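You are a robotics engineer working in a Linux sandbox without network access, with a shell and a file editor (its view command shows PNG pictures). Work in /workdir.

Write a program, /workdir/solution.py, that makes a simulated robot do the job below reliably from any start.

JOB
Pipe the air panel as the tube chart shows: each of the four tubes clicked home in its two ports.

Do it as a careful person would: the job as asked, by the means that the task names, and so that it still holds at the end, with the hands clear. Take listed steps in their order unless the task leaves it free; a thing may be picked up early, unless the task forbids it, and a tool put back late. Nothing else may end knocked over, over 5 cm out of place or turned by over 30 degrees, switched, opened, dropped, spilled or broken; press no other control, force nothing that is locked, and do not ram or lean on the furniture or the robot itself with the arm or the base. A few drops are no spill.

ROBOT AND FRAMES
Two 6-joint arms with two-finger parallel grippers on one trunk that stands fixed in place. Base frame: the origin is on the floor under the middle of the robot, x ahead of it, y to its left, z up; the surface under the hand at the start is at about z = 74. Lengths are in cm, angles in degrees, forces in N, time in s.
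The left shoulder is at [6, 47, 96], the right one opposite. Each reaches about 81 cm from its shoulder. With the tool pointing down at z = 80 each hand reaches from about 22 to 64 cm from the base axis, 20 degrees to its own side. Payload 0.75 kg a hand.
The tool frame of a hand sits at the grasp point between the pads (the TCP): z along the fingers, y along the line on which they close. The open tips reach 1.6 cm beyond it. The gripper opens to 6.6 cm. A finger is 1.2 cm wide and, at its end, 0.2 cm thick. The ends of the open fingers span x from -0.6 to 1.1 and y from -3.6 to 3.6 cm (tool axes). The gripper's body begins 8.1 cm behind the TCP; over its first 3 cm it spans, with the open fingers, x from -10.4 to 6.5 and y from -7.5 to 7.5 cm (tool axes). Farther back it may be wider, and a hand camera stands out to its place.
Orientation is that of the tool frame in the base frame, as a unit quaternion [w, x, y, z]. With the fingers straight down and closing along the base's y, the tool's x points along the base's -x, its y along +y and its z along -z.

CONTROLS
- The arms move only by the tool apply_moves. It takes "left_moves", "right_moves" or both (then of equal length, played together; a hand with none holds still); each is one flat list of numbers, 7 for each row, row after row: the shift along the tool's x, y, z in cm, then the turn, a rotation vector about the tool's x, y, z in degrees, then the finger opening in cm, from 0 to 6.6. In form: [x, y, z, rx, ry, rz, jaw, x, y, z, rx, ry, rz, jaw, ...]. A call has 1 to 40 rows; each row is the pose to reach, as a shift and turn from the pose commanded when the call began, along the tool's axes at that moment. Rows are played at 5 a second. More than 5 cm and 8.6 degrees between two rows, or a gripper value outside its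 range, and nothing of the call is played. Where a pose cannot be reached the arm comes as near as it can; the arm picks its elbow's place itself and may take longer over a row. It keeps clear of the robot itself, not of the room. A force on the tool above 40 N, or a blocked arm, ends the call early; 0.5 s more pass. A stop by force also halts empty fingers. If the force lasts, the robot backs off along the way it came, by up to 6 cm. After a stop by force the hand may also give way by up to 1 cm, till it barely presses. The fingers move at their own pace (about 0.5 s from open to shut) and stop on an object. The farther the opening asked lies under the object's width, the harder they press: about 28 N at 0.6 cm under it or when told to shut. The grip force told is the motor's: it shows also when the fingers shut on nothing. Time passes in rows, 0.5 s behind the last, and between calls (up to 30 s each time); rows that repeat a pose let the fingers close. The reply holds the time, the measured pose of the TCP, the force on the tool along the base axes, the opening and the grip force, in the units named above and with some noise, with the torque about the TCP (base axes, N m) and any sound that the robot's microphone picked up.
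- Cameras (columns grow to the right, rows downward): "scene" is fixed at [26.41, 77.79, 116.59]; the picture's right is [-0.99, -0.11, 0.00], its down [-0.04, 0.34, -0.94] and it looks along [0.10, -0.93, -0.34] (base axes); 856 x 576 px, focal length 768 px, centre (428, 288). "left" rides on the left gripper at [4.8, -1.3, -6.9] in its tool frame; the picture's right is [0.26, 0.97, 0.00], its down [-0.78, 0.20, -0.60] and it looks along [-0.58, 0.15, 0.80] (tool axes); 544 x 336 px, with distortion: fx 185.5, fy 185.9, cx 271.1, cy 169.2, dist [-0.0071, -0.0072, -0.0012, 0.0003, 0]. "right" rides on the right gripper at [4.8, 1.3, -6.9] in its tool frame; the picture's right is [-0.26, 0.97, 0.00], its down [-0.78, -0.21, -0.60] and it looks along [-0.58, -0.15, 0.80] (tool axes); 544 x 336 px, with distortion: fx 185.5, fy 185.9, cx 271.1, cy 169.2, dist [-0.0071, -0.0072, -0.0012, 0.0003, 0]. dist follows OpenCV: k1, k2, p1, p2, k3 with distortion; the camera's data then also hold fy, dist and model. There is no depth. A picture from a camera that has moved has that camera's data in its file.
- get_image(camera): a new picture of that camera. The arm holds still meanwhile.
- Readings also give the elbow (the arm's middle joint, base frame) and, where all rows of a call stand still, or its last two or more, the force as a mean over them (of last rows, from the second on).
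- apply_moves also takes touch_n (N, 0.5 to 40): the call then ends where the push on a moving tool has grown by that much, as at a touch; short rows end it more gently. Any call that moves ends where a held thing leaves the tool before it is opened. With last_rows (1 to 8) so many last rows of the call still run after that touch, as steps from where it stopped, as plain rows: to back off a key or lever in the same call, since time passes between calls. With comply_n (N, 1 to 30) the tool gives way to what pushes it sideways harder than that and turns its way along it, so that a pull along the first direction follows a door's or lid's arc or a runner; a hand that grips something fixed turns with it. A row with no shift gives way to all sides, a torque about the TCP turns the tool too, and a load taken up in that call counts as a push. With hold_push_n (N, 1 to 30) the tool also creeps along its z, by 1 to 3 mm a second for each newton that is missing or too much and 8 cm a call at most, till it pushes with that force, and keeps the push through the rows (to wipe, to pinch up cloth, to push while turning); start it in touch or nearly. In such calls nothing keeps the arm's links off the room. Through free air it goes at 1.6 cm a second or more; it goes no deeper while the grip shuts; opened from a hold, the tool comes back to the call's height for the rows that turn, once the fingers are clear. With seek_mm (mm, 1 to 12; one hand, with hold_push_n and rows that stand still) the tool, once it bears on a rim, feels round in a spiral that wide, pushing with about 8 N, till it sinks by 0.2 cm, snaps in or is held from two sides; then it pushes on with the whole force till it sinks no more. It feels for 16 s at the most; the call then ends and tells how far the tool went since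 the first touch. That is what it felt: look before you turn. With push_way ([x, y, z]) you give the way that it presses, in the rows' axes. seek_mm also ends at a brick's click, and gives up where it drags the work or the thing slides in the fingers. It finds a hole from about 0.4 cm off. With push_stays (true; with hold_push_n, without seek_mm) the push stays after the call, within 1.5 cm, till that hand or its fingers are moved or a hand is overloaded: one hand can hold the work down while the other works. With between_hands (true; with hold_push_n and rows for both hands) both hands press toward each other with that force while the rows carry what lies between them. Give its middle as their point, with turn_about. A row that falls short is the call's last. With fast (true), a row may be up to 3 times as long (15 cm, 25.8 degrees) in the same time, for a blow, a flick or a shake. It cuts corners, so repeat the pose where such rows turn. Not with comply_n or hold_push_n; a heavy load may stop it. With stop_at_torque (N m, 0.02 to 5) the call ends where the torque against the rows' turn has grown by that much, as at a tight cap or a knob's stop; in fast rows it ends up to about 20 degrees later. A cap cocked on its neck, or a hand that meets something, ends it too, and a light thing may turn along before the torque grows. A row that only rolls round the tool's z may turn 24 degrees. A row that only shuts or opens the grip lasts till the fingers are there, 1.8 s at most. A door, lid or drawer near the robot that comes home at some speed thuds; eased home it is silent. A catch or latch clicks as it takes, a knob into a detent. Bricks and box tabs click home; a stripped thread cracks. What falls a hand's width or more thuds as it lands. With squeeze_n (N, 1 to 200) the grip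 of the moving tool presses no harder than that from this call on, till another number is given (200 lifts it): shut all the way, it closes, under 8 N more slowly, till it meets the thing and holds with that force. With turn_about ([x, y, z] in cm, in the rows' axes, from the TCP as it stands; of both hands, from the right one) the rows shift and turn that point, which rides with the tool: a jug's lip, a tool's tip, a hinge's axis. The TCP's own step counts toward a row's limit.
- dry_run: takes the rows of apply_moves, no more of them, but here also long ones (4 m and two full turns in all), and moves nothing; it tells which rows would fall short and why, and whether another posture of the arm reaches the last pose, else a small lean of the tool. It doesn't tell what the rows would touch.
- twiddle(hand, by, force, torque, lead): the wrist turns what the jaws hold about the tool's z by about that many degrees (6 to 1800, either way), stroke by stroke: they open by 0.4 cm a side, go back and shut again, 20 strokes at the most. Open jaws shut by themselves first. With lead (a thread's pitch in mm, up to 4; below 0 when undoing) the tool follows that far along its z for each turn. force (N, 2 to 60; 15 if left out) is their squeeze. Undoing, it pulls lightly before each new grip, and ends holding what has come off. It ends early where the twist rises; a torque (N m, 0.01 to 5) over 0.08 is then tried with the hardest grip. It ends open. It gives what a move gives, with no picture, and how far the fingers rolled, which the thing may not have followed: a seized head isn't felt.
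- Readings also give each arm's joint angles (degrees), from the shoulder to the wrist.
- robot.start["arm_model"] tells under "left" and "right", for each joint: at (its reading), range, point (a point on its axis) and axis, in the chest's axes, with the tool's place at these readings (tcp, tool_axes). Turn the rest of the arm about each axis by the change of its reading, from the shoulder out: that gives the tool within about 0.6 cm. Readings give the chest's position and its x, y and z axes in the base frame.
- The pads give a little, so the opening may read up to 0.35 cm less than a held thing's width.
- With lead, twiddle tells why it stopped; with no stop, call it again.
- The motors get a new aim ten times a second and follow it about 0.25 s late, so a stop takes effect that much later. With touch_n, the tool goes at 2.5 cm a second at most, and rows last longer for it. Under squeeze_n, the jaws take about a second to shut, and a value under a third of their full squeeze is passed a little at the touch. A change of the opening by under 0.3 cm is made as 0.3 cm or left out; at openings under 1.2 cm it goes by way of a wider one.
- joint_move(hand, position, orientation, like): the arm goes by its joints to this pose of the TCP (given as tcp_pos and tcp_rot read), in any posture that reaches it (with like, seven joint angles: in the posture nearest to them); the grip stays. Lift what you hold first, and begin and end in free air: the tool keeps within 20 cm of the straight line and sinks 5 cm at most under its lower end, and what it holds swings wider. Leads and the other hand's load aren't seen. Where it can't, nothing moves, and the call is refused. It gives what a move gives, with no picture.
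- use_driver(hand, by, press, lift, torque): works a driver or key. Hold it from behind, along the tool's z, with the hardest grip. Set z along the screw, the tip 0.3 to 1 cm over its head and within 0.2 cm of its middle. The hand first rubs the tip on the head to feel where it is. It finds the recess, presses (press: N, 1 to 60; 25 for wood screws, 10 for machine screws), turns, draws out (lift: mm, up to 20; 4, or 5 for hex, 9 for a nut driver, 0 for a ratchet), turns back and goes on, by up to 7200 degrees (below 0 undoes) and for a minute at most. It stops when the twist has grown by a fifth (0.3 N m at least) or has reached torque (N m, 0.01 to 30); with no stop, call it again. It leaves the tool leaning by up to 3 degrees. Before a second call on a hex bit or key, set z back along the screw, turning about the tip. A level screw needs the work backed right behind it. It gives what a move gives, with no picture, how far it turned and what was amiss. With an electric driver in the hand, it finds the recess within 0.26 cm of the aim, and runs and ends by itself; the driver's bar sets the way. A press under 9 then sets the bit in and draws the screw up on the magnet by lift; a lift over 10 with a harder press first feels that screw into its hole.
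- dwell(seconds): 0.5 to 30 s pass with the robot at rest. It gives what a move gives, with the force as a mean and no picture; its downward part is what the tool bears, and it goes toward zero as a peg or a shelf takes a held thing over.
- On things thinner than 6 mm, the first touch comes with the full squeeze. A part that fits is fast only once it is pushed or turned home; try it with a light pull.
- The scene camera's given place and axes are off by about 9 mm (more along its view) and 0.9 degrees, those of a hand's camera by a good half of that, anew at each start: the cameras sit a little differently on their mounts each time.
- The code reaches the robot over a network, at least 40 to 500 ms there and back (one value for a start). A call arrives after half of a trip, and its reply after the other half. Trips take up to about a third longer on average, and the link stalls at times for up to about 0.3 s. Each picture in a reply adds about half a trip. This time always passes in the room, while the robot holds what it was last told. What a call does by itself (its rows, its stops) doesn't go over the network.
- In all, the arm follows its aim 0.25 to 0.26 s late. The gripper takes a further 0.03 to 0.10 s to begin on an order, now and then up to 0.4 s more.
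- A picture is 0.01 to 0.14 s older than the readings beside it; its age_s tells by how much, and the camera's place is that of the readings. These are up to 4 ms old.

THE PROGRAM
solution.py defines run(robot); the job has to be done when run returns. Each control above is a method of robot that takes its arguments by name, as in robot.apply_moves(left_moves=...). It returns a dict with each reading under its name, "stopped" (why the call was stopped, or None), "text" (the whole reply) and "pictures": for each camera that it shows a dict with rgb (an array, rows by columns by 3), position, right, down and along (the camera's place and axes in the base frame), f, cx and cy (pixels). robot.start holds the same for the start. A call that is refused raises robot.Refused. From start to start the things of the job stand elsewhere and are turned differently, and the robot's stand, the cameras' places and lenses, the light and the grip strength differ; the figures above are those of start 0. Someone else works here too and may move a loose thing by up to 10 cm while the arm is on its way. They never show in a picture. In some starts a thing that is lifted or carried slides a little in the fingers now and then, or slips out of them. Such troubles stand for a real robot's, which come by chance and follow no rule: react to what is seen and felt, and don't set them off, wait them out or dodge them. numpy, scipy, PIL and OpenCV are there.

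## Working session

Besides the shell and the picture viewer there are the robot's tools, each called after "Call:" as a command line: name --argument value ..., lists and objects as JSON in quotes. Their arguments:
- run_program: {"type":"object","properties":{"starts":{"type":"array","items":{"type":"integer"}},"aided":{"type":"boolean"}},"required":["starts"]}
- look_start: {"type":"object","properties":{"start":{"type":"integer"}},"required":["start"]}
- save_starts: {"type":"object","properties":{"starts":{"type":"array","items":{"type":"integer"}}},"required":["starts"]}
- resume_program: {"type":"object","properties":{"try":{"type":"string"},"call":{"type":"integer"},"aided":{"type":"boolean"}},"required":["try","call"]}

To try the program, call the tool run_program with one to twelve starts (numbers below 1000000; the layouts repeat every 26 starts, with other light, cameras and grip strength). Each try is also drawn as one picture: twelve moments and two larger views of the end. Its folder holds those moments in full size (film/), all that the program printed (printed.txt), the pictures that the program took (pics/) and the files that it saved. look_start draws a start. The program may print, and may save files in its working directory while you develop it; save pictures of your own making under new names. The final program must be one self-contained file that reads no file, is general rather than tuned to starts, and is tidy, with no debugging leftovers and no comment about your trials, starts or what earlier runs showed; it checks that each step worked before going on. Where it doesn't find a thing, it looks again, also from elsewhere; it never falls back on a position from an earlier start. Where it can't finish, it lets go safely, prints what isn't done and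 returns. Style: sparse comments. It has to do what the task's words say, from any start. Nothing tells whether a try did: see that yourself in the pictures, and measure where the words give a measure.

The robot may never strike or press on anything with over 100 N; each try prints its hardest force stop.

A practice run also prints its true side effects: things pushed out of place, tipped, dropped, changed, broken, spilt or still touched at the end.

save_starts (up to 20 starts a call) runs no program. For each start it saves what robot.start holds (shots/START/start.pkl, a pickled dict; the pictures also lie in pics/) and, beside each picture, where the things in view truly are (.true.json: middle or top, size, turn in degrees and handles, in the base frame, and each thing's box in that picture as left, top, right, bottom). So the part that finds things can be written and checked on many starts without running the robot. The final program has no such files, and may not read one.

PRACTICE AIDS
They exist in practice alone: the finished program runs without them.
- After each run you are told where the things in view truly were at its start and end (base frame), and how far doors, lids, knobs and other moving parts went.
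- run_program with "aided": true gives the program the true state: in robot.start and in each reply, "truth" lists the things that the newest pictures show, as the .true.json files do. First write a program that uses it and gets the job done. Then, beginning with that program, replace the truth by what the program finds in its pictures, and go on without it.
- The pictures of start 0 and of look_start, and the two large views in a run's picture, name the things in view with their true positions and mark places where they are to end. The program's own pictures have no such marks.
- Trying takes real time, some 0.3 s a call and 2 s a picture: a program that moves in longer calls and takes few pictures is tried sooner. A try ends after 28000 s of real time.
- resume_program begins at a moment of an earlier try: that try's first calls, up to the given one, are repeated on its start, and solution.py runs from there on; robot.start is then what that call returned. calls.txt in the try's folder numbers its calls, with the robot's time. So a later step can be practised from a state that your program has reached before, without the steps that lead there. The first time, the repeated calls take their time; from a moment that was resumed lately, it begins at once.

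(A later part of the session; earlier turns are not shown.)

```bash
cd /workdir && cat src/a_base.py src/c_panel.py src/d_plug.py
```

```text
"""Pipes the air panel: eight plugs, each picked up with a leaning hand, stood upright and clicked into its port."""
import collections
import copy
import itertools

import cv2
import numpy as np
from scipy import ndimage
from scipy.spatial import cKDTree
from scipy.spatial.transform import Rotation

UP = np.array([0.0, 0.0, 1.0])
TABLE = 74.0

CHART = {'red': ('A', 'PUSH'), 'green': ('B', 'PULL'), 'blue': ('P', 'AIR'), 'yellow': ('X', 'PEDAL')}

# A colour's tint is the least of these mixes of red, green and blue; between the two shares of the brightness it counts.
HUES = {'red': ([(1, -1, 0), (1, 0, -1)], 0.33, 0.5), 'green': ([(-1, 1, 0), (0, 1, -1)], 0.13, 0.27),
        'blue': ([(-0.7, -0.3, 1)], 0.27, 0.42), 'yellow': ([(-0.5, 1.5, -1), (1.5, -0.5, -1)], 0.25, 0.42)}

# The panel in its own frame: x to the back, y to the left, from the middle of the valve's ports.
PORTS = {'X': (0, 6.75), 'P': (0, 2.25), 'A': (0, -2.25), 'B': (0, -6.75),
         'PEDAL': (0, 16.26), 'AIR': (8.41, 16.26), 'PUSH': (8.41, -2.76), 'PULL': (8.41, -15.76)}
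PLATE = (-4.33, 12.21, -21.76, 20.27)
BLOCKS = [(-3.0, 1.8, -9.2, 9.2), (-3.0, 1.85, 13.85, 18.65), (5.5, 10.35, 13.85, 18.65), (5.5, 10.35, -17.95, -0.7)]
PLATE_TOP, BLOCK_TOP, NUT_TOP, COLLAR_FOOT, MOUTH = 74.3, 78.01, 78.5, 79.35, 79.62
COLLAR_R, BARREL_R, NUT_R = 0.705, 0.6, 0.7
LABEL_X, LABEL_HALF = (-2.71, -1.17), (0.84, 1.93)

# A plug, along its axis from the middle of its body.
BODY_R, BODY_HALF, STEM_R, TIP = 0.76, 1.3, 0.28, 2.7
HOME, TUBE_LENGTH = MOUTH + BODY_HALF, 29.0


class Trouble(Exception):
    """A step did not work."""


def unit(v):
    v = np.asarray(v, float)
    return v / np.maximum(np.linalg.norm(v, axis=-1, keepdims=True), 1e-12)


def rot(vec):
    return Rotation.from_rotvec(vec).as_matrix()


def rotvec(R):
    return Rotation.from_matrix(R).as_rotvec()


def heading(deg):
    return np.array([np.cos(np.radians(deg)), np.sin(np.radians(deg)), 0.0])


def angle(a, b):
    return np.degrees(np.arccos(np.clip(np.sum(unit(a) * unit(b), -1), -1, 1)))


def across(axis):
    a = unit(np.cross(axis, np.eye(3)[np.argmin(np.abs(axis))]))
    return a, np.cross(axis, a)


def cylinder(start, end, radius, n=24):
    a, b = across(unit(end - start))
    t = np.linspace(0, 2 * np.pi, n, endpoint=False)[:, None]
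    ring = radius * (a * np.cos(t) + b * np.sin(t))
    return np.vstack([start + ring, end + ring])


def tool_axes(azimuth, lean):
    """Fingers down with the tool's -x towards the azimuth, then raised towards it by the lean."""
    h, t = heading(azimuth), np.radians(lean)
    z = h * np.sin(t) - UP * np.cos(t)
    x = -h * np.cos(t) - UP * np.sin(t)
    return np.column_stack([x, np.cross(z, x), z])


def rectangle(x0, x1, y0, y1, z):
    return np.array([[x0, y0, z], [x1, y0, z], [x1, y1, z], [x0, y1, z]], float)


class Panel:
    """The panel's place, and the fit of pictures to it."""

    def __init__(self, origin, yaw):
        self.origin, self.R = np.r_[origin[:2], 0.0], rot(UP * np.radians(yaw))
        self.filled = {}

    def world(self, local):
        return np.asarray(local, float) @ self.R.T + self.origin

    def local(self, X):
        return (X - self.origin) @ self.R

    def port(self, name, z=MOUTH):
        return self.world([*PORTS[name], z])

    def seated(self, name, colour):
        return Plug(colour, self.port(name, HOME), -UP)

    def ports(self, colour, filled):
        return [name for name in CHART[colour] if (name in self.filled) == filled]

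    def label(self, name):
        x, y = PORTS[name]
        half = LABEL_HALF[len(name) > 1]
        return self.world(rectangle(x + LABEL_X[0], x + LABEL_X[1], y - half, y + half, BLOCK_TOP))

    def in_sight(self, view, X):
        """Whether neither a block nor another port's fitting stands between the camera and these points."""
        eye, P = self.local(view.p), self.local(X)
        d = eye - P
        free = view.shows(X)
        with np.errstate(divide='ignore', invalid='ignore'):
            for x0, x1, y0, y1 in BLOCKS:
                a, b = ([x0, y0, TABLE] - P) / d, ([x1, y1, BLOCK_TOP - 0.03] - P) / d
                enter, leave = np.minimum(a, b).max(1), np.maximum(a, b).min(1)
                free &= ~((enter < leave) & (leave > 0.01) & (enter < 1))
        for name, xy in PORTS.items():
            off = xy - P[:, :2]
            t = np.sum(off * d[:, :2], 1) / np.sum(d[:, :2] ** 2, 1)
            near = np.linalg.norm(off - t[:, None] * d[:, :2], axis=1) < 0.85
            z = P[:, 2] + t * d[:, 2]
            top = MOUTH + (3.0 if name in self.filled else 0.3)
            free &= ~(near & (t > 0) & (t < 1) & (z < top) & (z > BLOCK_TOP - 0.2) & (np.linalg.norm(off, axis=1) > 0.9))
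        return free

    def marks(self, view):
        """Outlines that the picture should show: (points, normals, kind)."""
        out = []
        for name in PORTS:
            if view.depth(self.port(name)) < 3:
                continue
            X, n = view.outline(cylinder(self.port(name, COLLAR_FOOT), self.port(name), COLLAR_R))
            keep = X[:, 2] < (COLLAR_FOOT + 0.01 if name in self.filled else np.inf)
            out.append((X[keep], n[keep], 'blue'))
            if view.depth(self.label(name)).min() > 2 and view.p[2] > BLOCK_TOP + 1:
                out.append((*view.outline(self.label(name), 3.0), 'bright'))
        corners = self.world(rectangle(*PLATE, PLATE_TOP))
        for a, b in zip(corners, np.roll(corners, -1, 0)):
            X = np.linspace(a, b, int(np.linalg.norm(b - a)) + 2)[1:-1]
            n = unit(view.project(X + 0.05 * unit(b - a)) - view.project(X))[:, ::-1] * [1, -1]
            n *= np.sign(np.sum(n * (view.project(X + 0.01 * (X - corners.mean(0))) - view.project(X)), 1))[:, None]
            out.append((X, n, 'plate'))
        seen = [(X, n, kind, self.in_sight(view, X)) for X, n, kind in out if len(X)]
        return [(X[s], n[s], kind) for X, n, kind, s in seen if s.any()]

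    def search(self, view, cov, rng):
        """The camera error, drawn from its spread, at which the fittings' colours fall on their places."""
        points, kinds = [], []
        for name in PORTS:
            towards = unit((view.p - self.port(name)) * [1, 1, 0])
            side = np.cross(UP, towards)
            for d in (towards, unit(towards + 1.2 * side), unit(towards - 1.2 * side)):
                points += [self.port(name, MOUTH - 0.1) + 0.95 * COLLAR_R * d, self.port(name, NUT_TOP - 0.2) + 0.9 * NUT_R * d,
                           self.port(name, (NUT_TOP + COLLAR_FOOT) / 2) + BARREL_R * d]
                kinds += [0, 1, 2]
        points, kinds = np.array(points), np.array(kinds)
        usable = view.depth(points) > 3
        points, kinds = points[usable], kinds[usable]
        if not len(points):
            return np.zeros(6)
        free = 1 - view.hidden
        blue = view.share('blue')
        brass = np.clip((view.rgb[..., 0] - view.rgb[..., 2]) / (view.rgb[..., 0] + 15) * 5 - 1.2, 0, 1) * (1 - view.share('red'))
        dark = np.clip((95 - view.light) / 35, 0, 1) * free * (1 - blue)
        best, spread, prior = np.zeros(6), cov, np.linalg.inv(cov)
        for blur, count in ((2.0, 5000), (1.5, 1500), (1.0, 800), (0.7, 500)):
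            e = np.vstack([best, rng.multivariate_normal(best, spread, count)])
            px = view.pixel(np.einsum('nki,nij->nkj', points - view.p - e[:, None, :3], rot(e[:, 3:]) @ view.R))
            b, y, d = (sample(cv2.GaussianBlur(m, (0, 0), blur), px[:, kinds == k]) for k, m in enumerate((blue, brass, dark)))
            n = min(b.shape[1], y.shape[1], d.shape[1])
            b, y, d = b[:, :n], y[:, :n], d[:, :n]
            score = (np.sqrt(b * y) + 0.5 * np.sqrt(b * d) + 0.15 * (b + y)).sum(1) - 0.08 * np.sum(e @ prior * e, 1)
            order = np.argsort(-score)
            best = e[order[0]]
            off = e[order[:25]] - best
            spread = off.T @ off / 25 + 0.002 * cov
        return best

    def register(self, view, cov, rng):
        """The camera's error, its information matrix and the number of edge points that bear it out."""
        prior = np.linalg.inv(cov)
        e = self.search(view, cov, rng)
        info, good = np.zeros((6, 6)), 0
        for reach in (5, 4, 3, 2, 2, 2):
            now = view.moved(e)
            rows, offsets, weights = [], [], []
            for X, n, kind in self.marks(now):
                px = now.project(X)
                image = view.tint('blue') if kind == 'blue' else view.light
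                offset, before, behind = find_edges(image, px, n, reach)
                at = px + offset[:, None] * n
                if kind == 'blue':
                    ok = (sample(view.share('blue'), at - n) > 0.4) & (behind < 0.6 * before)
                else:
                    ok = (before > 110) & (behind < 0.85 * before) & (behind > 55)
                    ok &= np.max([sample(view.share(c), at + 2 * n) for c in CHART], 0) < 0.3
                g = now.slopes(X, n)
                rows.append(np.hstack([-g, np.cross(g, X - now.p)])[ok])
                offsets.append(offset[ok])
                weights.append(np.full(ok.sum(), {'blue': 1.0, 'bright': 0.5, 'plate': 0.3}[kind]))
            if sum(map(len, offsets)) < 12:
                return np.zeros(6), np.zeros((6, 6)), 0
            A, d, w0 = np.vstack(rows), np.concatenate(offsets), np.concatenate(weights)
            step = np.zeros(6)
            for _ in range(5):
                w = w0 / (1 + ((d - A @ step) / (0.3 * reach)) ** 2) ** 2
                info = A.T @ (A * w[:, None])
                step = np.linalg.solve(info + prior, A.T @ (w * d) - prior @ e)
            e, good = e + step, int(np.sum(np.abs(d - A @ step) < 0.7))
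        return e, info, good


def find_panel(view, rng):
    """The panel, by the pattern of its blue collars, and the error of the camera that shows it."""
    count, _, stats, centres = cv2.connectedComponentsWithStats((view.share('blue') > 0.4).astype(np.uint8))
    spots = view.on_level(centres[1:], MOUTH - 0.1)
    size = stats[1:, 2:4].max(1) * view.depth(spots) / view.f[0]
    spots = spots[(size > 0.6) & (size < 2.6), :2]
    if len(spots) < 5:
        return None, None
    best = (0, None)
    for yaw in range(-30, 31, 2):
        for scale in (0.96, 1.0, 1.04):
            ports = scale * np.array(list(PORTS.values())) @ rot(UP * np.radians(yaw))[:2, :2].T
            origins = (spots[:, None] - ports).reshape(-1, 2)
            miss = np.linalg.norm((origins[:, None] + ports)[:, :, None] - spots, axis=-1).min(2)
            score = np.exp(-miss ** 2).sum(1)
            if score.max() > best[0]:
                best = (score.max(), origins[score.argmax()], yaw)
    if best[0] < 3.8:
        return None, None
    origin, yaw = np.r_[best[1], 0], best[2]
    for _ in range(2):
        e, _, good = Panel(origin, yaw).register(view, np.linalg.inv(firmness(1.0, 0.9)), rng)
        origin, yaw = view.p + rot(-e[5] * UP) @ (origin - view.p - e[:3]), yaw - np.degrees(e[5])
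    panel = Panel(origin, yaw)
    e, _, good = panel.register(view, np.linalg.inv(firmness([0.2, 0.2, 1.0], [0.9, 0.9, 0.2])), rng)
    return (panel, e) if good >= 100 else (None, None)


class Plug:
    """The middle of a plug's body and the way its stem points."""

    def __init__(self, colour, c, a):
        self.colour, self.c, self.a = colour, np.array(c, float), unit(a)
        self.cover, self.agreed, self.spread = 0.0, [], 1.0

    def at(self, along):
        return self.c + along * self.a

    def slant(self):
        """For a plug in the tool frame: the angle from the fingers' line to its stem."""
        return np.degrees(np.arctan2(self.a[0], self.a[2]))

    def body(self):
        return np.vstack([cylinder(self.at(-BODY_HALF + 0.2), self.at(BODY_HALF), BODY_R),
                          cylinder(self.at(-BODY_HALF), self.at(0), BODY_R - 0.2)[:24]])

    def edge_rows(self, view, reach):
        X, n = view.outline(self.body(), 1.5)
        px = view.project(X)
        offset, before, behind = find_edges(view.tint(self.colour), px, n, reach)
        at = px + offset[:, None] * n
        seen = view.shows(X) & (sample(view.hidden, at + 1.5 * n) < 0.5)
        ok = seen & (sample(view.share(self.colour), at - 2 * n) > 0.4) & (behind < 0.55 * before)
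        ok &= np.max([sample(view.share(c), at + 2 * n) for c in CHART if c != self.colour], 0) < 0.5
        # A bright background bleeds over the colour's edge; the edge of the light's power stays in place.
        glare = (sample(view.light, at + 3 * n) + 10) / (sample(view.light, at - 2 * n) + 10)
        offset = offset - np.clip(2 * glare - 2.6, 0, 1) * find_edges(view.power, at, -n, 1.5)[0]
        g = view.slopes(X, n)
        return np.hstack([g, np.cross(X - self.c, g)])[ok], offset[ok], len(X), int(seen.sum())

    def fitted(self, views, prior, reaches=(6, 4, 3, 2, 2, 2), trust=1.5):
        """This plug moved onto its outline in the pictures; prior is the information that holds it where it is."""
        now, e = copy.copy(self), np.zeros(6)
        prior = prior + 1e-3 * np.eye(6)
        prior[3:, 3:] += 1e3 * np.outer(self.a, self.a)
        for reach in reaches:
            parts = [now.edge_rows(view, reach) for view in views]
            if sum(len(p[1]) for p in parts) < 8:
                now.cover, now.agreed = 0.0, [0] * len(views)
                return now
            A, d = np.vstack([p[0] for p in parts]), np.concatenate([p[1] for p in parts])
            step = np.zeros(6)
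            for _ in range(5):
                w = np.repeat(np.broadcast_to(trust, len(parts)), [len(p[1]) for p in parts])
                w = w / (1 + ((d - A @ step) / (0.35 * reach)) ** 2) ** 2
                info = A.T @ (A * w[:, None]) + prior
                step = np.linalg.solve(info, A.T @ (w * d) - prior @ e)
            e = e + step
            now.c, now.a = self.c + e[:3], rot(e[3:]) @ self.a
        now.agreed = [int(np.sum(np.abs(p[1] - p[0] @ step) < 0.8)) for p in parts]
        now.cover = sum(now.agreed) / max(sum(0.3 * p[2] + 0.7 * p[3] for p in parts if p[3]), 1)
        return now


def firmness(shift, turn):
    """An information matrix from spreads in cm and degrees."""
    return np.diag(np.r_[np.broadcast_to(shift, 3), np.radians(np.broadcast_to(turn, 3))] ** -2.0)
```

```bash
cd /workdir && cat src/b_view.py src/f_room.py src/g_find.py
```

```text
class View:
    """A picture with its camera's pose (p, R) and its colour maps."""

    def __init__(self, picture):
        self.p = np.array(picture['position'], float)
        u, _, vt = np.linalg.svd(np.column_stack([picture['right'], picture['down'], picture['along']]))
        self.R = u @ vt
        self.f = np.array([picture['f'], picture.get('fy', picture['f'])], float)
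        self.c = np.array([picture['cx'], picture['cy']], float)
        self.k = np.array(picture.get('dist', np.zeros(5)), float)
        rgb = cv2.GaussianBlur(picture['rgb'].astype(np.float32), (0, 0), 0.6)
        self.size = np.array(rgb.shape[1::-1])
        top, low = rgb.max(2), rgb.min(2)
        grey = (top - low < 0.25 * top) & (top > 70) & (top < 245)
        if grey.sum() > 500:
            cast = rgb[grey].mean(0) / np.array([0.97, 1.0, 1.05], np.float32)
            rgb = rgb * (cast.mean() / cast)
        self.rgb = rgb
        self.light = rgb.mean(2)
        self.power = (self.light / 255) ** 2.5
        self.hidden = np.zeros(rgb.shape[:2], np.float32)
        self.cache = {}

    def colour_maps(self, colour):
        if colour not in self.cache:
            weights, low, high = HUES[colour]
            tint, top = np.maximum((self.rgb @ np.array(weights, np.float32).T).min(2), 0), self.rgb.max(2) + 15
            around = cv2.morphologyEx(tint, cv2.MORPH_CLOSE, cv2.getStructuringElement(cv2.MORPH_ELLIPSE, (9, 9)))
            highlight = (around > low * top) & (tint > 0.35 * around) & (self.light > 120)
            tint = np.where(highlight, around, tint)
            self.cache[colour] = tint, np.clip((tint / top - low) / (high - low), 0, 1)
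        return self.cache[colour]

    def tint(self, colour):
        return self.colour_maps(colour)[0]

    def share(self, colour):
        """0 to 1: how surely each pixel has this colour."""
        return self.colour_maps(colour)[1]

    def moved(self, e):
        """The same picture from a camera shifted by e[:3] and turned by e[3:] (radians)."""
        other = copy.copy(self)
        other.p, other.R = self.p + e[:3], rot(e[3:]) @ self.R
        return other

    def warp(self, n):
        k1, k2, p1, p2, k3 = self.k
        x, y = n[..., 0], n[..., 1]
        r2 = np.minimum(x * x + y * y, 4.0)
        g = r2 * (k1 + r2 * (k2 + r2 * k3))
        return np.stack([x * g + 2 * p1 * x * y + p2 * (r2 + 2 * x * x), y * g + p1 * (r2 + 2 * y * y) + 2 * p2 * x * y], -1)

    def pixel(self, local):
        n = np.clip(local[..., :2] / np.maximum(local[..., 2:], 0.05), -9, 9)
        return (n + self.warp(n)) * self.f + self.c

    def project(self, X):
        return self.pixel((X - self.p) @ self.R)

    def depth(self, X):
        return (X - self.p) @ self.R[:, 2]

    def ray(self, px):
        n = d = (np.asarray(px, float) - self.c) / self.f
        for _ in range(8):
            n = d - self.warp(n)
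        return unit(np.concatenate([n, np.ones_like(n[..., :1])], -1) @ self.R.T)

    def on_level(self, px, z):
        v = self.ray(px)
        return self.p + v * (z - self.p[2]) / np.minimum(v[..., 2:], -1e-3)

    def inside(self, px, margin=0):
        return np.all((px >= margin) & (px <= self.size - 1 - margin), -1)

    def shows(self, X, margin=3):
        px = self.project(X)
        return self.inside(px, margin) & (self.depth(X) > 1.5) & (sample(self.hidden, px) < 0.5)

    def paint(self, image, corners, value=1):
        """Fills the outline of a convex body."""
        px = np.round(np.clip(self.project(corners), -4000, 4000) * 4).astype(np.int32)
        cv2.fillConvexPoly(image, cv2.convexHull(px), value, shift=2)

    def outline(self, corners, spacing=2.0):
        """Points along the outline of a convex body, and the outline's outward normals in the picture."""
        px = self.project(corners)
        a = cv2.convexHull(px.astype(np.float32), returnPoints=False)[:, 0]
        b = np.roll(a, -1)
        side = px[b] - px[a]
        length = np.linalg.norm(side, axis=1)
        run = np.r_[0, np.cumsum(length)]
        at = np.linspace(0, run[-1], int(np.clip(run[-1] / spacing, 8, 120)) + 2)[1:-1]
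        k = np.clip(np.searchsorted(run, at) - 1, 0, len(a) - 1)
        part = ((at - run[k]) / np.maximum(length[k], 1e-9))[:, None]
        X = corners[a[k]] * (1 - part) + corners[b[k]] * part
        normal = unit(side[k][:, ::-1] * [1, -1])
        normal *= np.sign(np.sum(normal * (self.project(X) - px.mean(0)), 1))[:, None]
        return X, normal

    def slopes(self, X, normal):
        """How far each point's image moves along its normal for each cm that the point moves."""
        px = self.project(X)
        return np.column_stack([np.sum((self.project(X + 0.01 * d) - px) * normal, 1) / 0.01 for d in np.eye(3)])


def sample(image, px):
    px = np.asarray(px)
    at = px.reshape(-1, 2)[:, ::-1].T
    return ndimage.map_coordinates(image, at, order=1, mode='constant').reshape(px.shape[:-1])


def find_edges(image, px, normal, reach, either=False):
    """The clearest fall of the image along each normal: its offset, and the values before and behind it."""
    t = np.arange(-reach - 2.5, reach + 2.51, 0.5)
    profile = sample(image, px[:, None] + t[:, None] * normal[:, None])
    fall = profile[:, 3:-5] + profile[:, 2:-6] - profile[:, 5:-3] - profile[:, 6:-2]
    fall = np.abs(fall) if either else fall
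    t = t[4:-4]
    k = np.argmax((fall * np.exp(-0.5 * (t / reach) ** 2))[:, 1:-1], 1) + 1
    rows = np.arange(len(px))
    for _ in range(2):
        k = np.clip(k + (fall[rows, k + 1] > fall[rows, k]) - 1 * (fall[rows, k - 1] > fall[rows, k]), 1, len(t) - 2)
    a, b, c = fall[rows, k - 1], fall[rows, k], fall[rows, k + 1]
    peak = (b >= a) & (b >= c)
    offset = t[k] + 0.25 * (a - c) / np.minimum(a - 2 * b + c, -1e-9) * peak
    before, behind = profile[rows, k], profile[rows, k + 8]
    return offset, before, np.where(peak, behind, before)


def prism(outline, half_width, step=1.5):
    """Points all over a body with this x-z outline."""
    corners = np.array(outline, float)
    ring = np.vstack([np.linspace(a, b, int(np.linalg.norm(b - a) / step) + 1, endpoint=False)
                      for a, b in zip(corners, np.roll(corners, -1, 0))])
    return np.array([[x, y, z] for y in np.linspace(-half_width, half_width, int(2 * half_width / step) + 2) for x, z in ring])


HAND_BODY = np.vstack([prism([(-10.6, -9.5), (-11.8, -11.7), (-8.0, -13.7), (-3.5, -13.5), (-3.5, -11.5), (-6.8, -11.3)], 2.1),
                       prism([(-2.6, -8.1), (1.2, -8.1), (2.4, -9.8), (-3.3, -9.8)], 6.5),
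                       prism([(-3.3, -11), (2, -11), (2.3, -23), (-2.6, -23)], 2.8, 2.5)])
HAND_CAMERA = prism([(5.3, -6.9), (6.4, -8.3), (5.1, -9.3), (3.9, -7.9)], 0.9, 1.0)


def hand_points(arm, opening):
    """Points on the hand in the tool frame, and the margin that each should keep."""
    fingers = []
    for side in (-1, 1):
        corners = finger(opening, side)
        fingers += [corners[:4] + t * (corners[4:] - corners[:4]) for t in (0, 0.15, 0.3, 0.5, 0.75)] + [finger_root(opening, side)]
    points = np.vstack([*fingers, HAND_BODY, HAND_CAMERA + [0, 1.5 * arm.sign, 0]])
    return points, np.minimum(0.08 * np.linalg.norm(points[:, [0, 2]] - [-0.16, 1.64], axis=1), 1.5)


def box_distance(P, x0, x1, y0, y1, top):
    d = np.stack([np.maximum(x0 - P[..., 0], P[..., 0] - x1), np.maximum(y0 - P[..., 1], P[..., 1] - y1), P[..., 2] - top], -1)
    return np.linalg.norm(np.maximum(d, 0), axis=-1) + np.minimum(d.max(-1), 0)


def clearance(panel, X, spare=None):
    """Distance from points to the bench and all that stands on it, but for the port that is spared."""
    P = panel.local(X)
    boxes = [(*PLATE, PLATE_TOP), (-1.6, 0.3, -12.0, -9.0, 77.0), (6.9, 8.9, -22.0, -17.0, 77.0),
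             (-25, 30, -90, -39, 76.5), (-1, 7, -48, -40.5, 84), (-22, 9, 34, 62, 78)] + [(*b, BLOCK_TOP) for b in BLOCKS]
    d = [P[..., 2] - TABLE, np.maximum((13.5 + 0.5 * (P[..., 2] - TABLE) - P[..., 0]) * 0.89, np.abs(P[..., 1] + 14) - 42)]
    d += [box_distance(P, *box) for box in boxes]
    for name, (x, y) in PORTS.items():
        if name != spare:
            d.append(box_distance(P, x - 0.7, x + 0.7, y - 0.7, y + 0.7, MOUTH + 3.0 * (name in panel.filled)))
    return np.min(d, 0)


def grip_point(slant, bite):
    """Where the middle of a plug's body lies in the tool frame, its stem slanted from the fingers' line."""
    s, c = np.sin(np.radians(slant)), np.cos(np.radians(slant))
    return (0.82 * s + 1.64 * c - 0.7) * np.array([s, 0, c]) + (0.16 * c + 1.64 * s - bite) * np.array([-c, 0, s])


def grip_pose(plug, slant, side, bite):
    """The tool's pose on a plug; the fingers' tips pass its axis by the bite, towards this side."""
    s, c = np.sin(np.radians(slant)), np.cos(np.radians(slant))
    d = unit(side - (side @ plug.a) * plug.a)
    x, z = s * plug.a - c * d, c * plug.a + s * d
    R = np.column_stack([x, np.cross(z, x), z])
    return plug.c - R @ grip_point(slant, bite), R


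def approach(slant):
    """The way, in the tool frame, on which the hand comes to a plug: across it and along the camera's sight."""
    return unit([-np.cos(np.radians(slant)) - 0.58, 0, np.sin(np.radians(slant)) + 0.8])


def upright_pose(held, azimuth, tip):
    """The tool's pose that puts a held plug's tip there, stem down."""
    y = unit(np.eye(3)[1] - held.a[1] * held.a)
    side = np.cross(UP, heading(azimuth))
    R = np.column_stack([np.cross(side, -UP), side, -UP]) @ np.array([np.cross(y, held.a), y, held.a])
    return tip - R @ held.at(TIP), R


def arch(first, second):
    """Points on the bow that a tube makes between its plugs, and in the opening under it."""
    t = np.linspace(0, 1, 21)[:, None]
    a, b = first.at(-BODY_HALF), second.at(-BODY_HALF)
    for h in range(2, 24):
        bow = (1 - t) ** 2 * (a + 2 * t * a - 3 * t * h * first.a) + t ** 2 * (3 * b - 2 * t * b - 3 * (1 - t) * h * second.a)
        if np.linalg.norm(np.diff(bow, axis=0), axis=1).sum() > TUBE_LENGTH - 0.5:
            break
    return np.vstack([bow + k * (a + t * (b - a) - bow) for k in np.linspace(0, 1, 7)])


def line(start, end, step=3.0):
    turn = rotvec(end[1] @ start[1].T)
    n = int(np.ceil(max(np.linalg.norm(end[0] - start[0]) / step, np.degrees(np.linalg.norm(turn)) / 6) - 0.01))
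    return [(start[0] + (end[0] - start[0]) * t, rot(turn * t) @ start[1]) for t in np.arange(1, n + 1) / max(n, 1)]


def route(arm, stops):
    """Readings that lead through these true poses on straight lines, while the wrist turns joint by joint; none out of reach."""
    poses, a = [arm.aim], arm.aim[0]
    qa = arm.q if arm.inverse(*arm.aim) is None else arm.inverse(*arm.aim)
    for stop in stops:
        b, R = arm.as_read(*stop)
        qb = arm.inverse(b, R)
        if arm.slack(qb) < 0:
            if stop is stops[-1]:
                return []
            continue
        n = int(max(np.linalg.norm(b - a) / 3, np.abs(qb - qa).max() / 6) + 0.9)
        for t in np.arange(1, n + 1) / n:
            swing, turned = arm.forward(qa + t * (qb - qa))[:2]
            straight = a + t * (b - a)
            swing[2] = max(swing[2], straight[2])
            options = [straight + k * (swing - straight) for k in np.linspace(0, 1, 6)]
            poses.append((next((p for p in options if arm.slack(arm.inverse(p, turned)) > 0.5), swing), turned))
        a, qa = b, qb
    return [pose for start, end in zip(poses, poses[1:]) for pose in line(start, end, 3.5)] + poses[-1:]
def thick_spots(view, mask):
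    """Pixels at which a colour is too thick to be a tube on the table."""
    solid = cv2.morphologyEx((mask > 0.5).astype(np.uint8), cv2.MORPH_CLOSE, np.ones((2, 2), np.uint8))
    width = cv2.GaussianBlur(cv2.distanceTransform(solid, cv2.DIST_L2, 5), (0, 0), 1.0)
    px = np.argwhere((width >= ndimage.maximum_filter(width, 5)) & (width > 1.3))[:, ::-1].astype(float)
    radius = BODY_R * view.f[0] / np.maximum(view.depth(view.on_level(px, TABLE + BODY_R)), 3)
    spots = []
    for i in np.argsort(-sample(width, px) / radius):
        if sample(width, px[i]) > 0.5 * radius[i] and all(np.linalg.norm(px[i] - s) > 1.2 * radius[i] for s in spots):
            spots.append(px[i])
    return np.reshape(spots[:40], (-1, 2))


def likeness(view, mask, c, a):
    """Up to 1: how much the picture shows a body at each c, with the tube behind it and no colour ahead."""
    ray = unit(c - view.p)
    side = unit(np.cross(a, ray))
    ahead = np.cross(ray, side)
    slope = np.abs(np.sum(a * ray, 1, keepdims=True))
    half = BODY_HALF * np.sqrt(1 - slope ** 2) + BODY_R * slope

    def seen(*places):
        X = np.array([c + (k * half + gap) * ahead + s * y * side for k, gap, y in places for s in (-1, 1)])
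        return sample(mask, view.project(X))

    body = seen((0, 0, 0.52), (0.6, 0, 0.5), (-0.6, 0, 0.48), (0.8, 0, 0.2), (-0.8, 0, 0.2)).mean(0)
    flank = seen((0, 0, 1.1), (0.6, 0, 1.1), (-0.6, 0, 1.1), (-1, -0.5, 0.75)).mean(0)
    front = seen((1, 0.4, 0.15), (1, 0.4, 0.5), (1, 1.0, 0.15)).mean(0)
    tail = (seen((-1, -0.45, 0.12)).max(0) + seen((-1, -1.1, 0.18)).max(0)) / 2
    return body - 0.8 * flank - 0.7 * front - 0.3 * (1 - tail)


def in_field(panel, colour, X):
    """Whether a loose plug of this colour can be at these places; the red service box stands to the left of the mat."""
    P = panel.local(X)
    inside = (X[:, 0] > 15) & (P[:, 1] > -38) & (P[:, 1] < (31 if colour == 'red' else 42)) & (X[:, 2] < 95)
    for name in panel.ports(colour, True):
        inside &= np.linalg.norm(X - panel.port(name, HOME + 3), axis=1) < 29
    return inside & (clearance(panel, X) > 0.1)


def find_plugs(panel, views, colour, rng):
    """The loose plugs of a colour that the pictures show, the clearest first."""
    masks = []
    for view in views:
        mask = view.share(colour).copy()
        for name in PORTS:
            if colour in ('blue', panel.filled.get(name)) and view.depth(panel.port(name)) > 3:
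                top = MOUTH + 2.7 * (panel.filled.get(name) == colour)
                view.paint(mask, cylinder(panel.port(name, COLLAR_FOOT - 0.1), panel.port(name, top + 0.1), 0.95), 0)
        masks.append(mask)
    rays = [view.ray(thick_spots(view, mask)) for view, mask in zip(views, masks)]
    places = [view.p + d * (TABLE + BODY_R - view.p[2]) / np.minimum(d[:, 2:], -0.01) for view, d in zip(views, rays)]
    for i, j in itertools.combinations(range(len(views)), 2):
        a, b, base = rays[i][:, None], rays[j][None], views[j].p - views[i].p
        n = np.cross(a, b)
        s, t = (np.sum(np.cross(base, d) * n, -1, keepdims=True) / np.maximum(np.sum(n * n, -1, keepdims=True), 1e-6) for d in (b, a))
        first, second = views[i].p + s * a, views[j].p + t * b
        meet = (np.linalg.norm(first - second, axis=-1) < 1.0) & (first[..., 2] > TABLE + 1.1) & (np.minimum(s, t)[..., 0] > 6)
        places.append((first + second)[meet] / 2)
    places = np.vstack(places)
    places = places[in_field(panel, colour, places)]

    def score(c, a, sight):
        lowest = np.minimum(c[:, 2] - BODY_HALF * np.abs(a[:, 2]) - BODY_R * np.hypot(a[:, 0], a[:, 1]), c[:, 2] + TIP * a[:, 2] - STEM_R)
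        total = -0.8 * np.maximum(TABLE - 0.15 - lowest, 0) - 0.25 * np.maximum(np.abs(a[:, 2]), a[:, 2] * 2) - 0.15 * np.clip(lowest - TABLE, 0, 1)
        for view, mask, shown in zip(views, masks, sight):
            if shown:
                total = total + np.maximum(likeness(view, mask, c, a) - 0.3, -0.12)
        return total

    ways = np.array([heading(h) * np.cos(t) + UP * np.sin(t) for t in np.radians([0, -30, -60, 30]) for h in range(0, 360, 15)])
    found = []
    for place in places:
        sight = [panel.in_sight(view, place[None] + 0.4 * UP)[0] for view in views]
        c, a = np.tile(place, (len(ways), 1)), ways
        for spread in (1.0, 0.6, 0.3, 0):
            values = score(c, a, sight)
            k = values.argmax()
            if values[k] < -0.1 or not spread:
                break
            c = np.vstack([c[k], c[k] + spread * rng.normal(size=(150, 3)) * [0.4, 0.4, 0.2 if len(views) > 1 else 0.1]])
            a = unit(np.vstack([a[k], a[k] + spread * rng.normal(size=(150, 3)) * 0.25]))
        found.append((c[k:k + 1], a[k:k + 1], sight))
    plugs = []
    while found and len(plugs) < 2:
        values = [score(*f)[0] for f in found]
        c, a, _ = found.pop(int(np.argmax(values)))
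        if max(values) < 0.22:
            break
        plugs.append(Plug(colour, c[0], a[0]))
        plugs[-1].cover = max(values)
        for view, mask in zip(views, masks):
            if view.depth(c[0]) > 3:
                view.paint(mask, plugs[-1].body(), 0)
    return [settled(panel, plug) for plug in plugs]


def settled(panel, plug):
    """A plug that is nearly level and nearly down lies flat."""
    rest = plug.c[2] - clearance(panel, plug.c) + BODY_R
    if rest < PLATE_TOP + BODY_R + 0.01 and abs(plug.a[2]) + (plug.c[2] - rest) / 1.2 < 0.28:
        plug.c[2], plug.a = max(rest, TABLE + BODY_R), unit(plug.a * [1, 1, 0])
    return plug


def find_again(plug, view, rng, spread):
    """The plug as one close picture shows it, or None. Such a picture tells little of its pitch, which is kept."""
    ray, mask = unit(plug.c - view.p), view.share(plug.colour)
    normal = UP if plug.a[2] == 0 else ray
    c, a = plug.c, plug.a
    for scale, count in ((spread, 3000), (0.25, 300)):
        shifts = scale * rng.normal(size=(count, 3))
        cs = c + shifts - 0.8 * np.outer(shifts @ normal, normal)
        axes = rot(np.outer(rng.normal(size=count), normal) * min(0.4 * scale, 0.25)) @ a
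        values = likeness(view, mask, cs, axes) - 0.05 * np.linalg.norm(cs - plug.c, axis=1) - 0.003 * angle(axes, plug.a)
        c, a = cs[values.argmax()], axes[values.argmax()]
    prior, pitch = firmness(1.0, 15), unit(np.cross(a, normal))
    prior[:3, :3] += np.outer(normal, normal) / 0.35 ** 2
    prior[3:, 3:] += np.outer(pitch, pitch) / np.radians(1.0) ** 2
    fit = Plug(plug.colour, c - (c - plug.c) @ normal * normal, a).fitted([view], prior, (6, 4, 3, 2, 2))
    if plug.a[2] == 0:
        fit.a = unit(fit.a * [1, 1, 0])
    return fit if fit.cover > 0.35 else None




def covers(panel, views):
    """For each pair (under, over): in how many pictures the one tube's run is broken by the other."""
    votes = collections.Counter()
    for view, under in itertools.product(views, CHART):
        count, labels, stats, _ = cv2.connectedComponentsWithStats((view.share(under) * (1 - view.hidden) > 0.5).astype(np.uint8))
        pieces = [np.argwhere(labels == k)[:, ::-1] for k in range(1, count) if stats[k, cv2.CC_STAT_AREA] >= 15]
        found = set()
        for a, b in itertools.combinations(pieces, 2):
            gaps, nearest = cKDTree(a).query(b)
            bridge = np.linspace(a[nearest[gaps.argmin()]], b[gaps.argmin()], 14)
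            X = panel.local(view.on_level(bridge, TABLE + 0.5))
            if np.linalg.norm(X[0] - X[-1]) < 7 and X[:, 0].max() < PLATE[0] + 1.5 and np.abs(X[:, 1]).max() < 29:
                found |= {over for over in CHART if over != under and sample(view.share(over), bridge).mean() > 0.3}
        votes.update((under, over) for over in found)
    return votes
```

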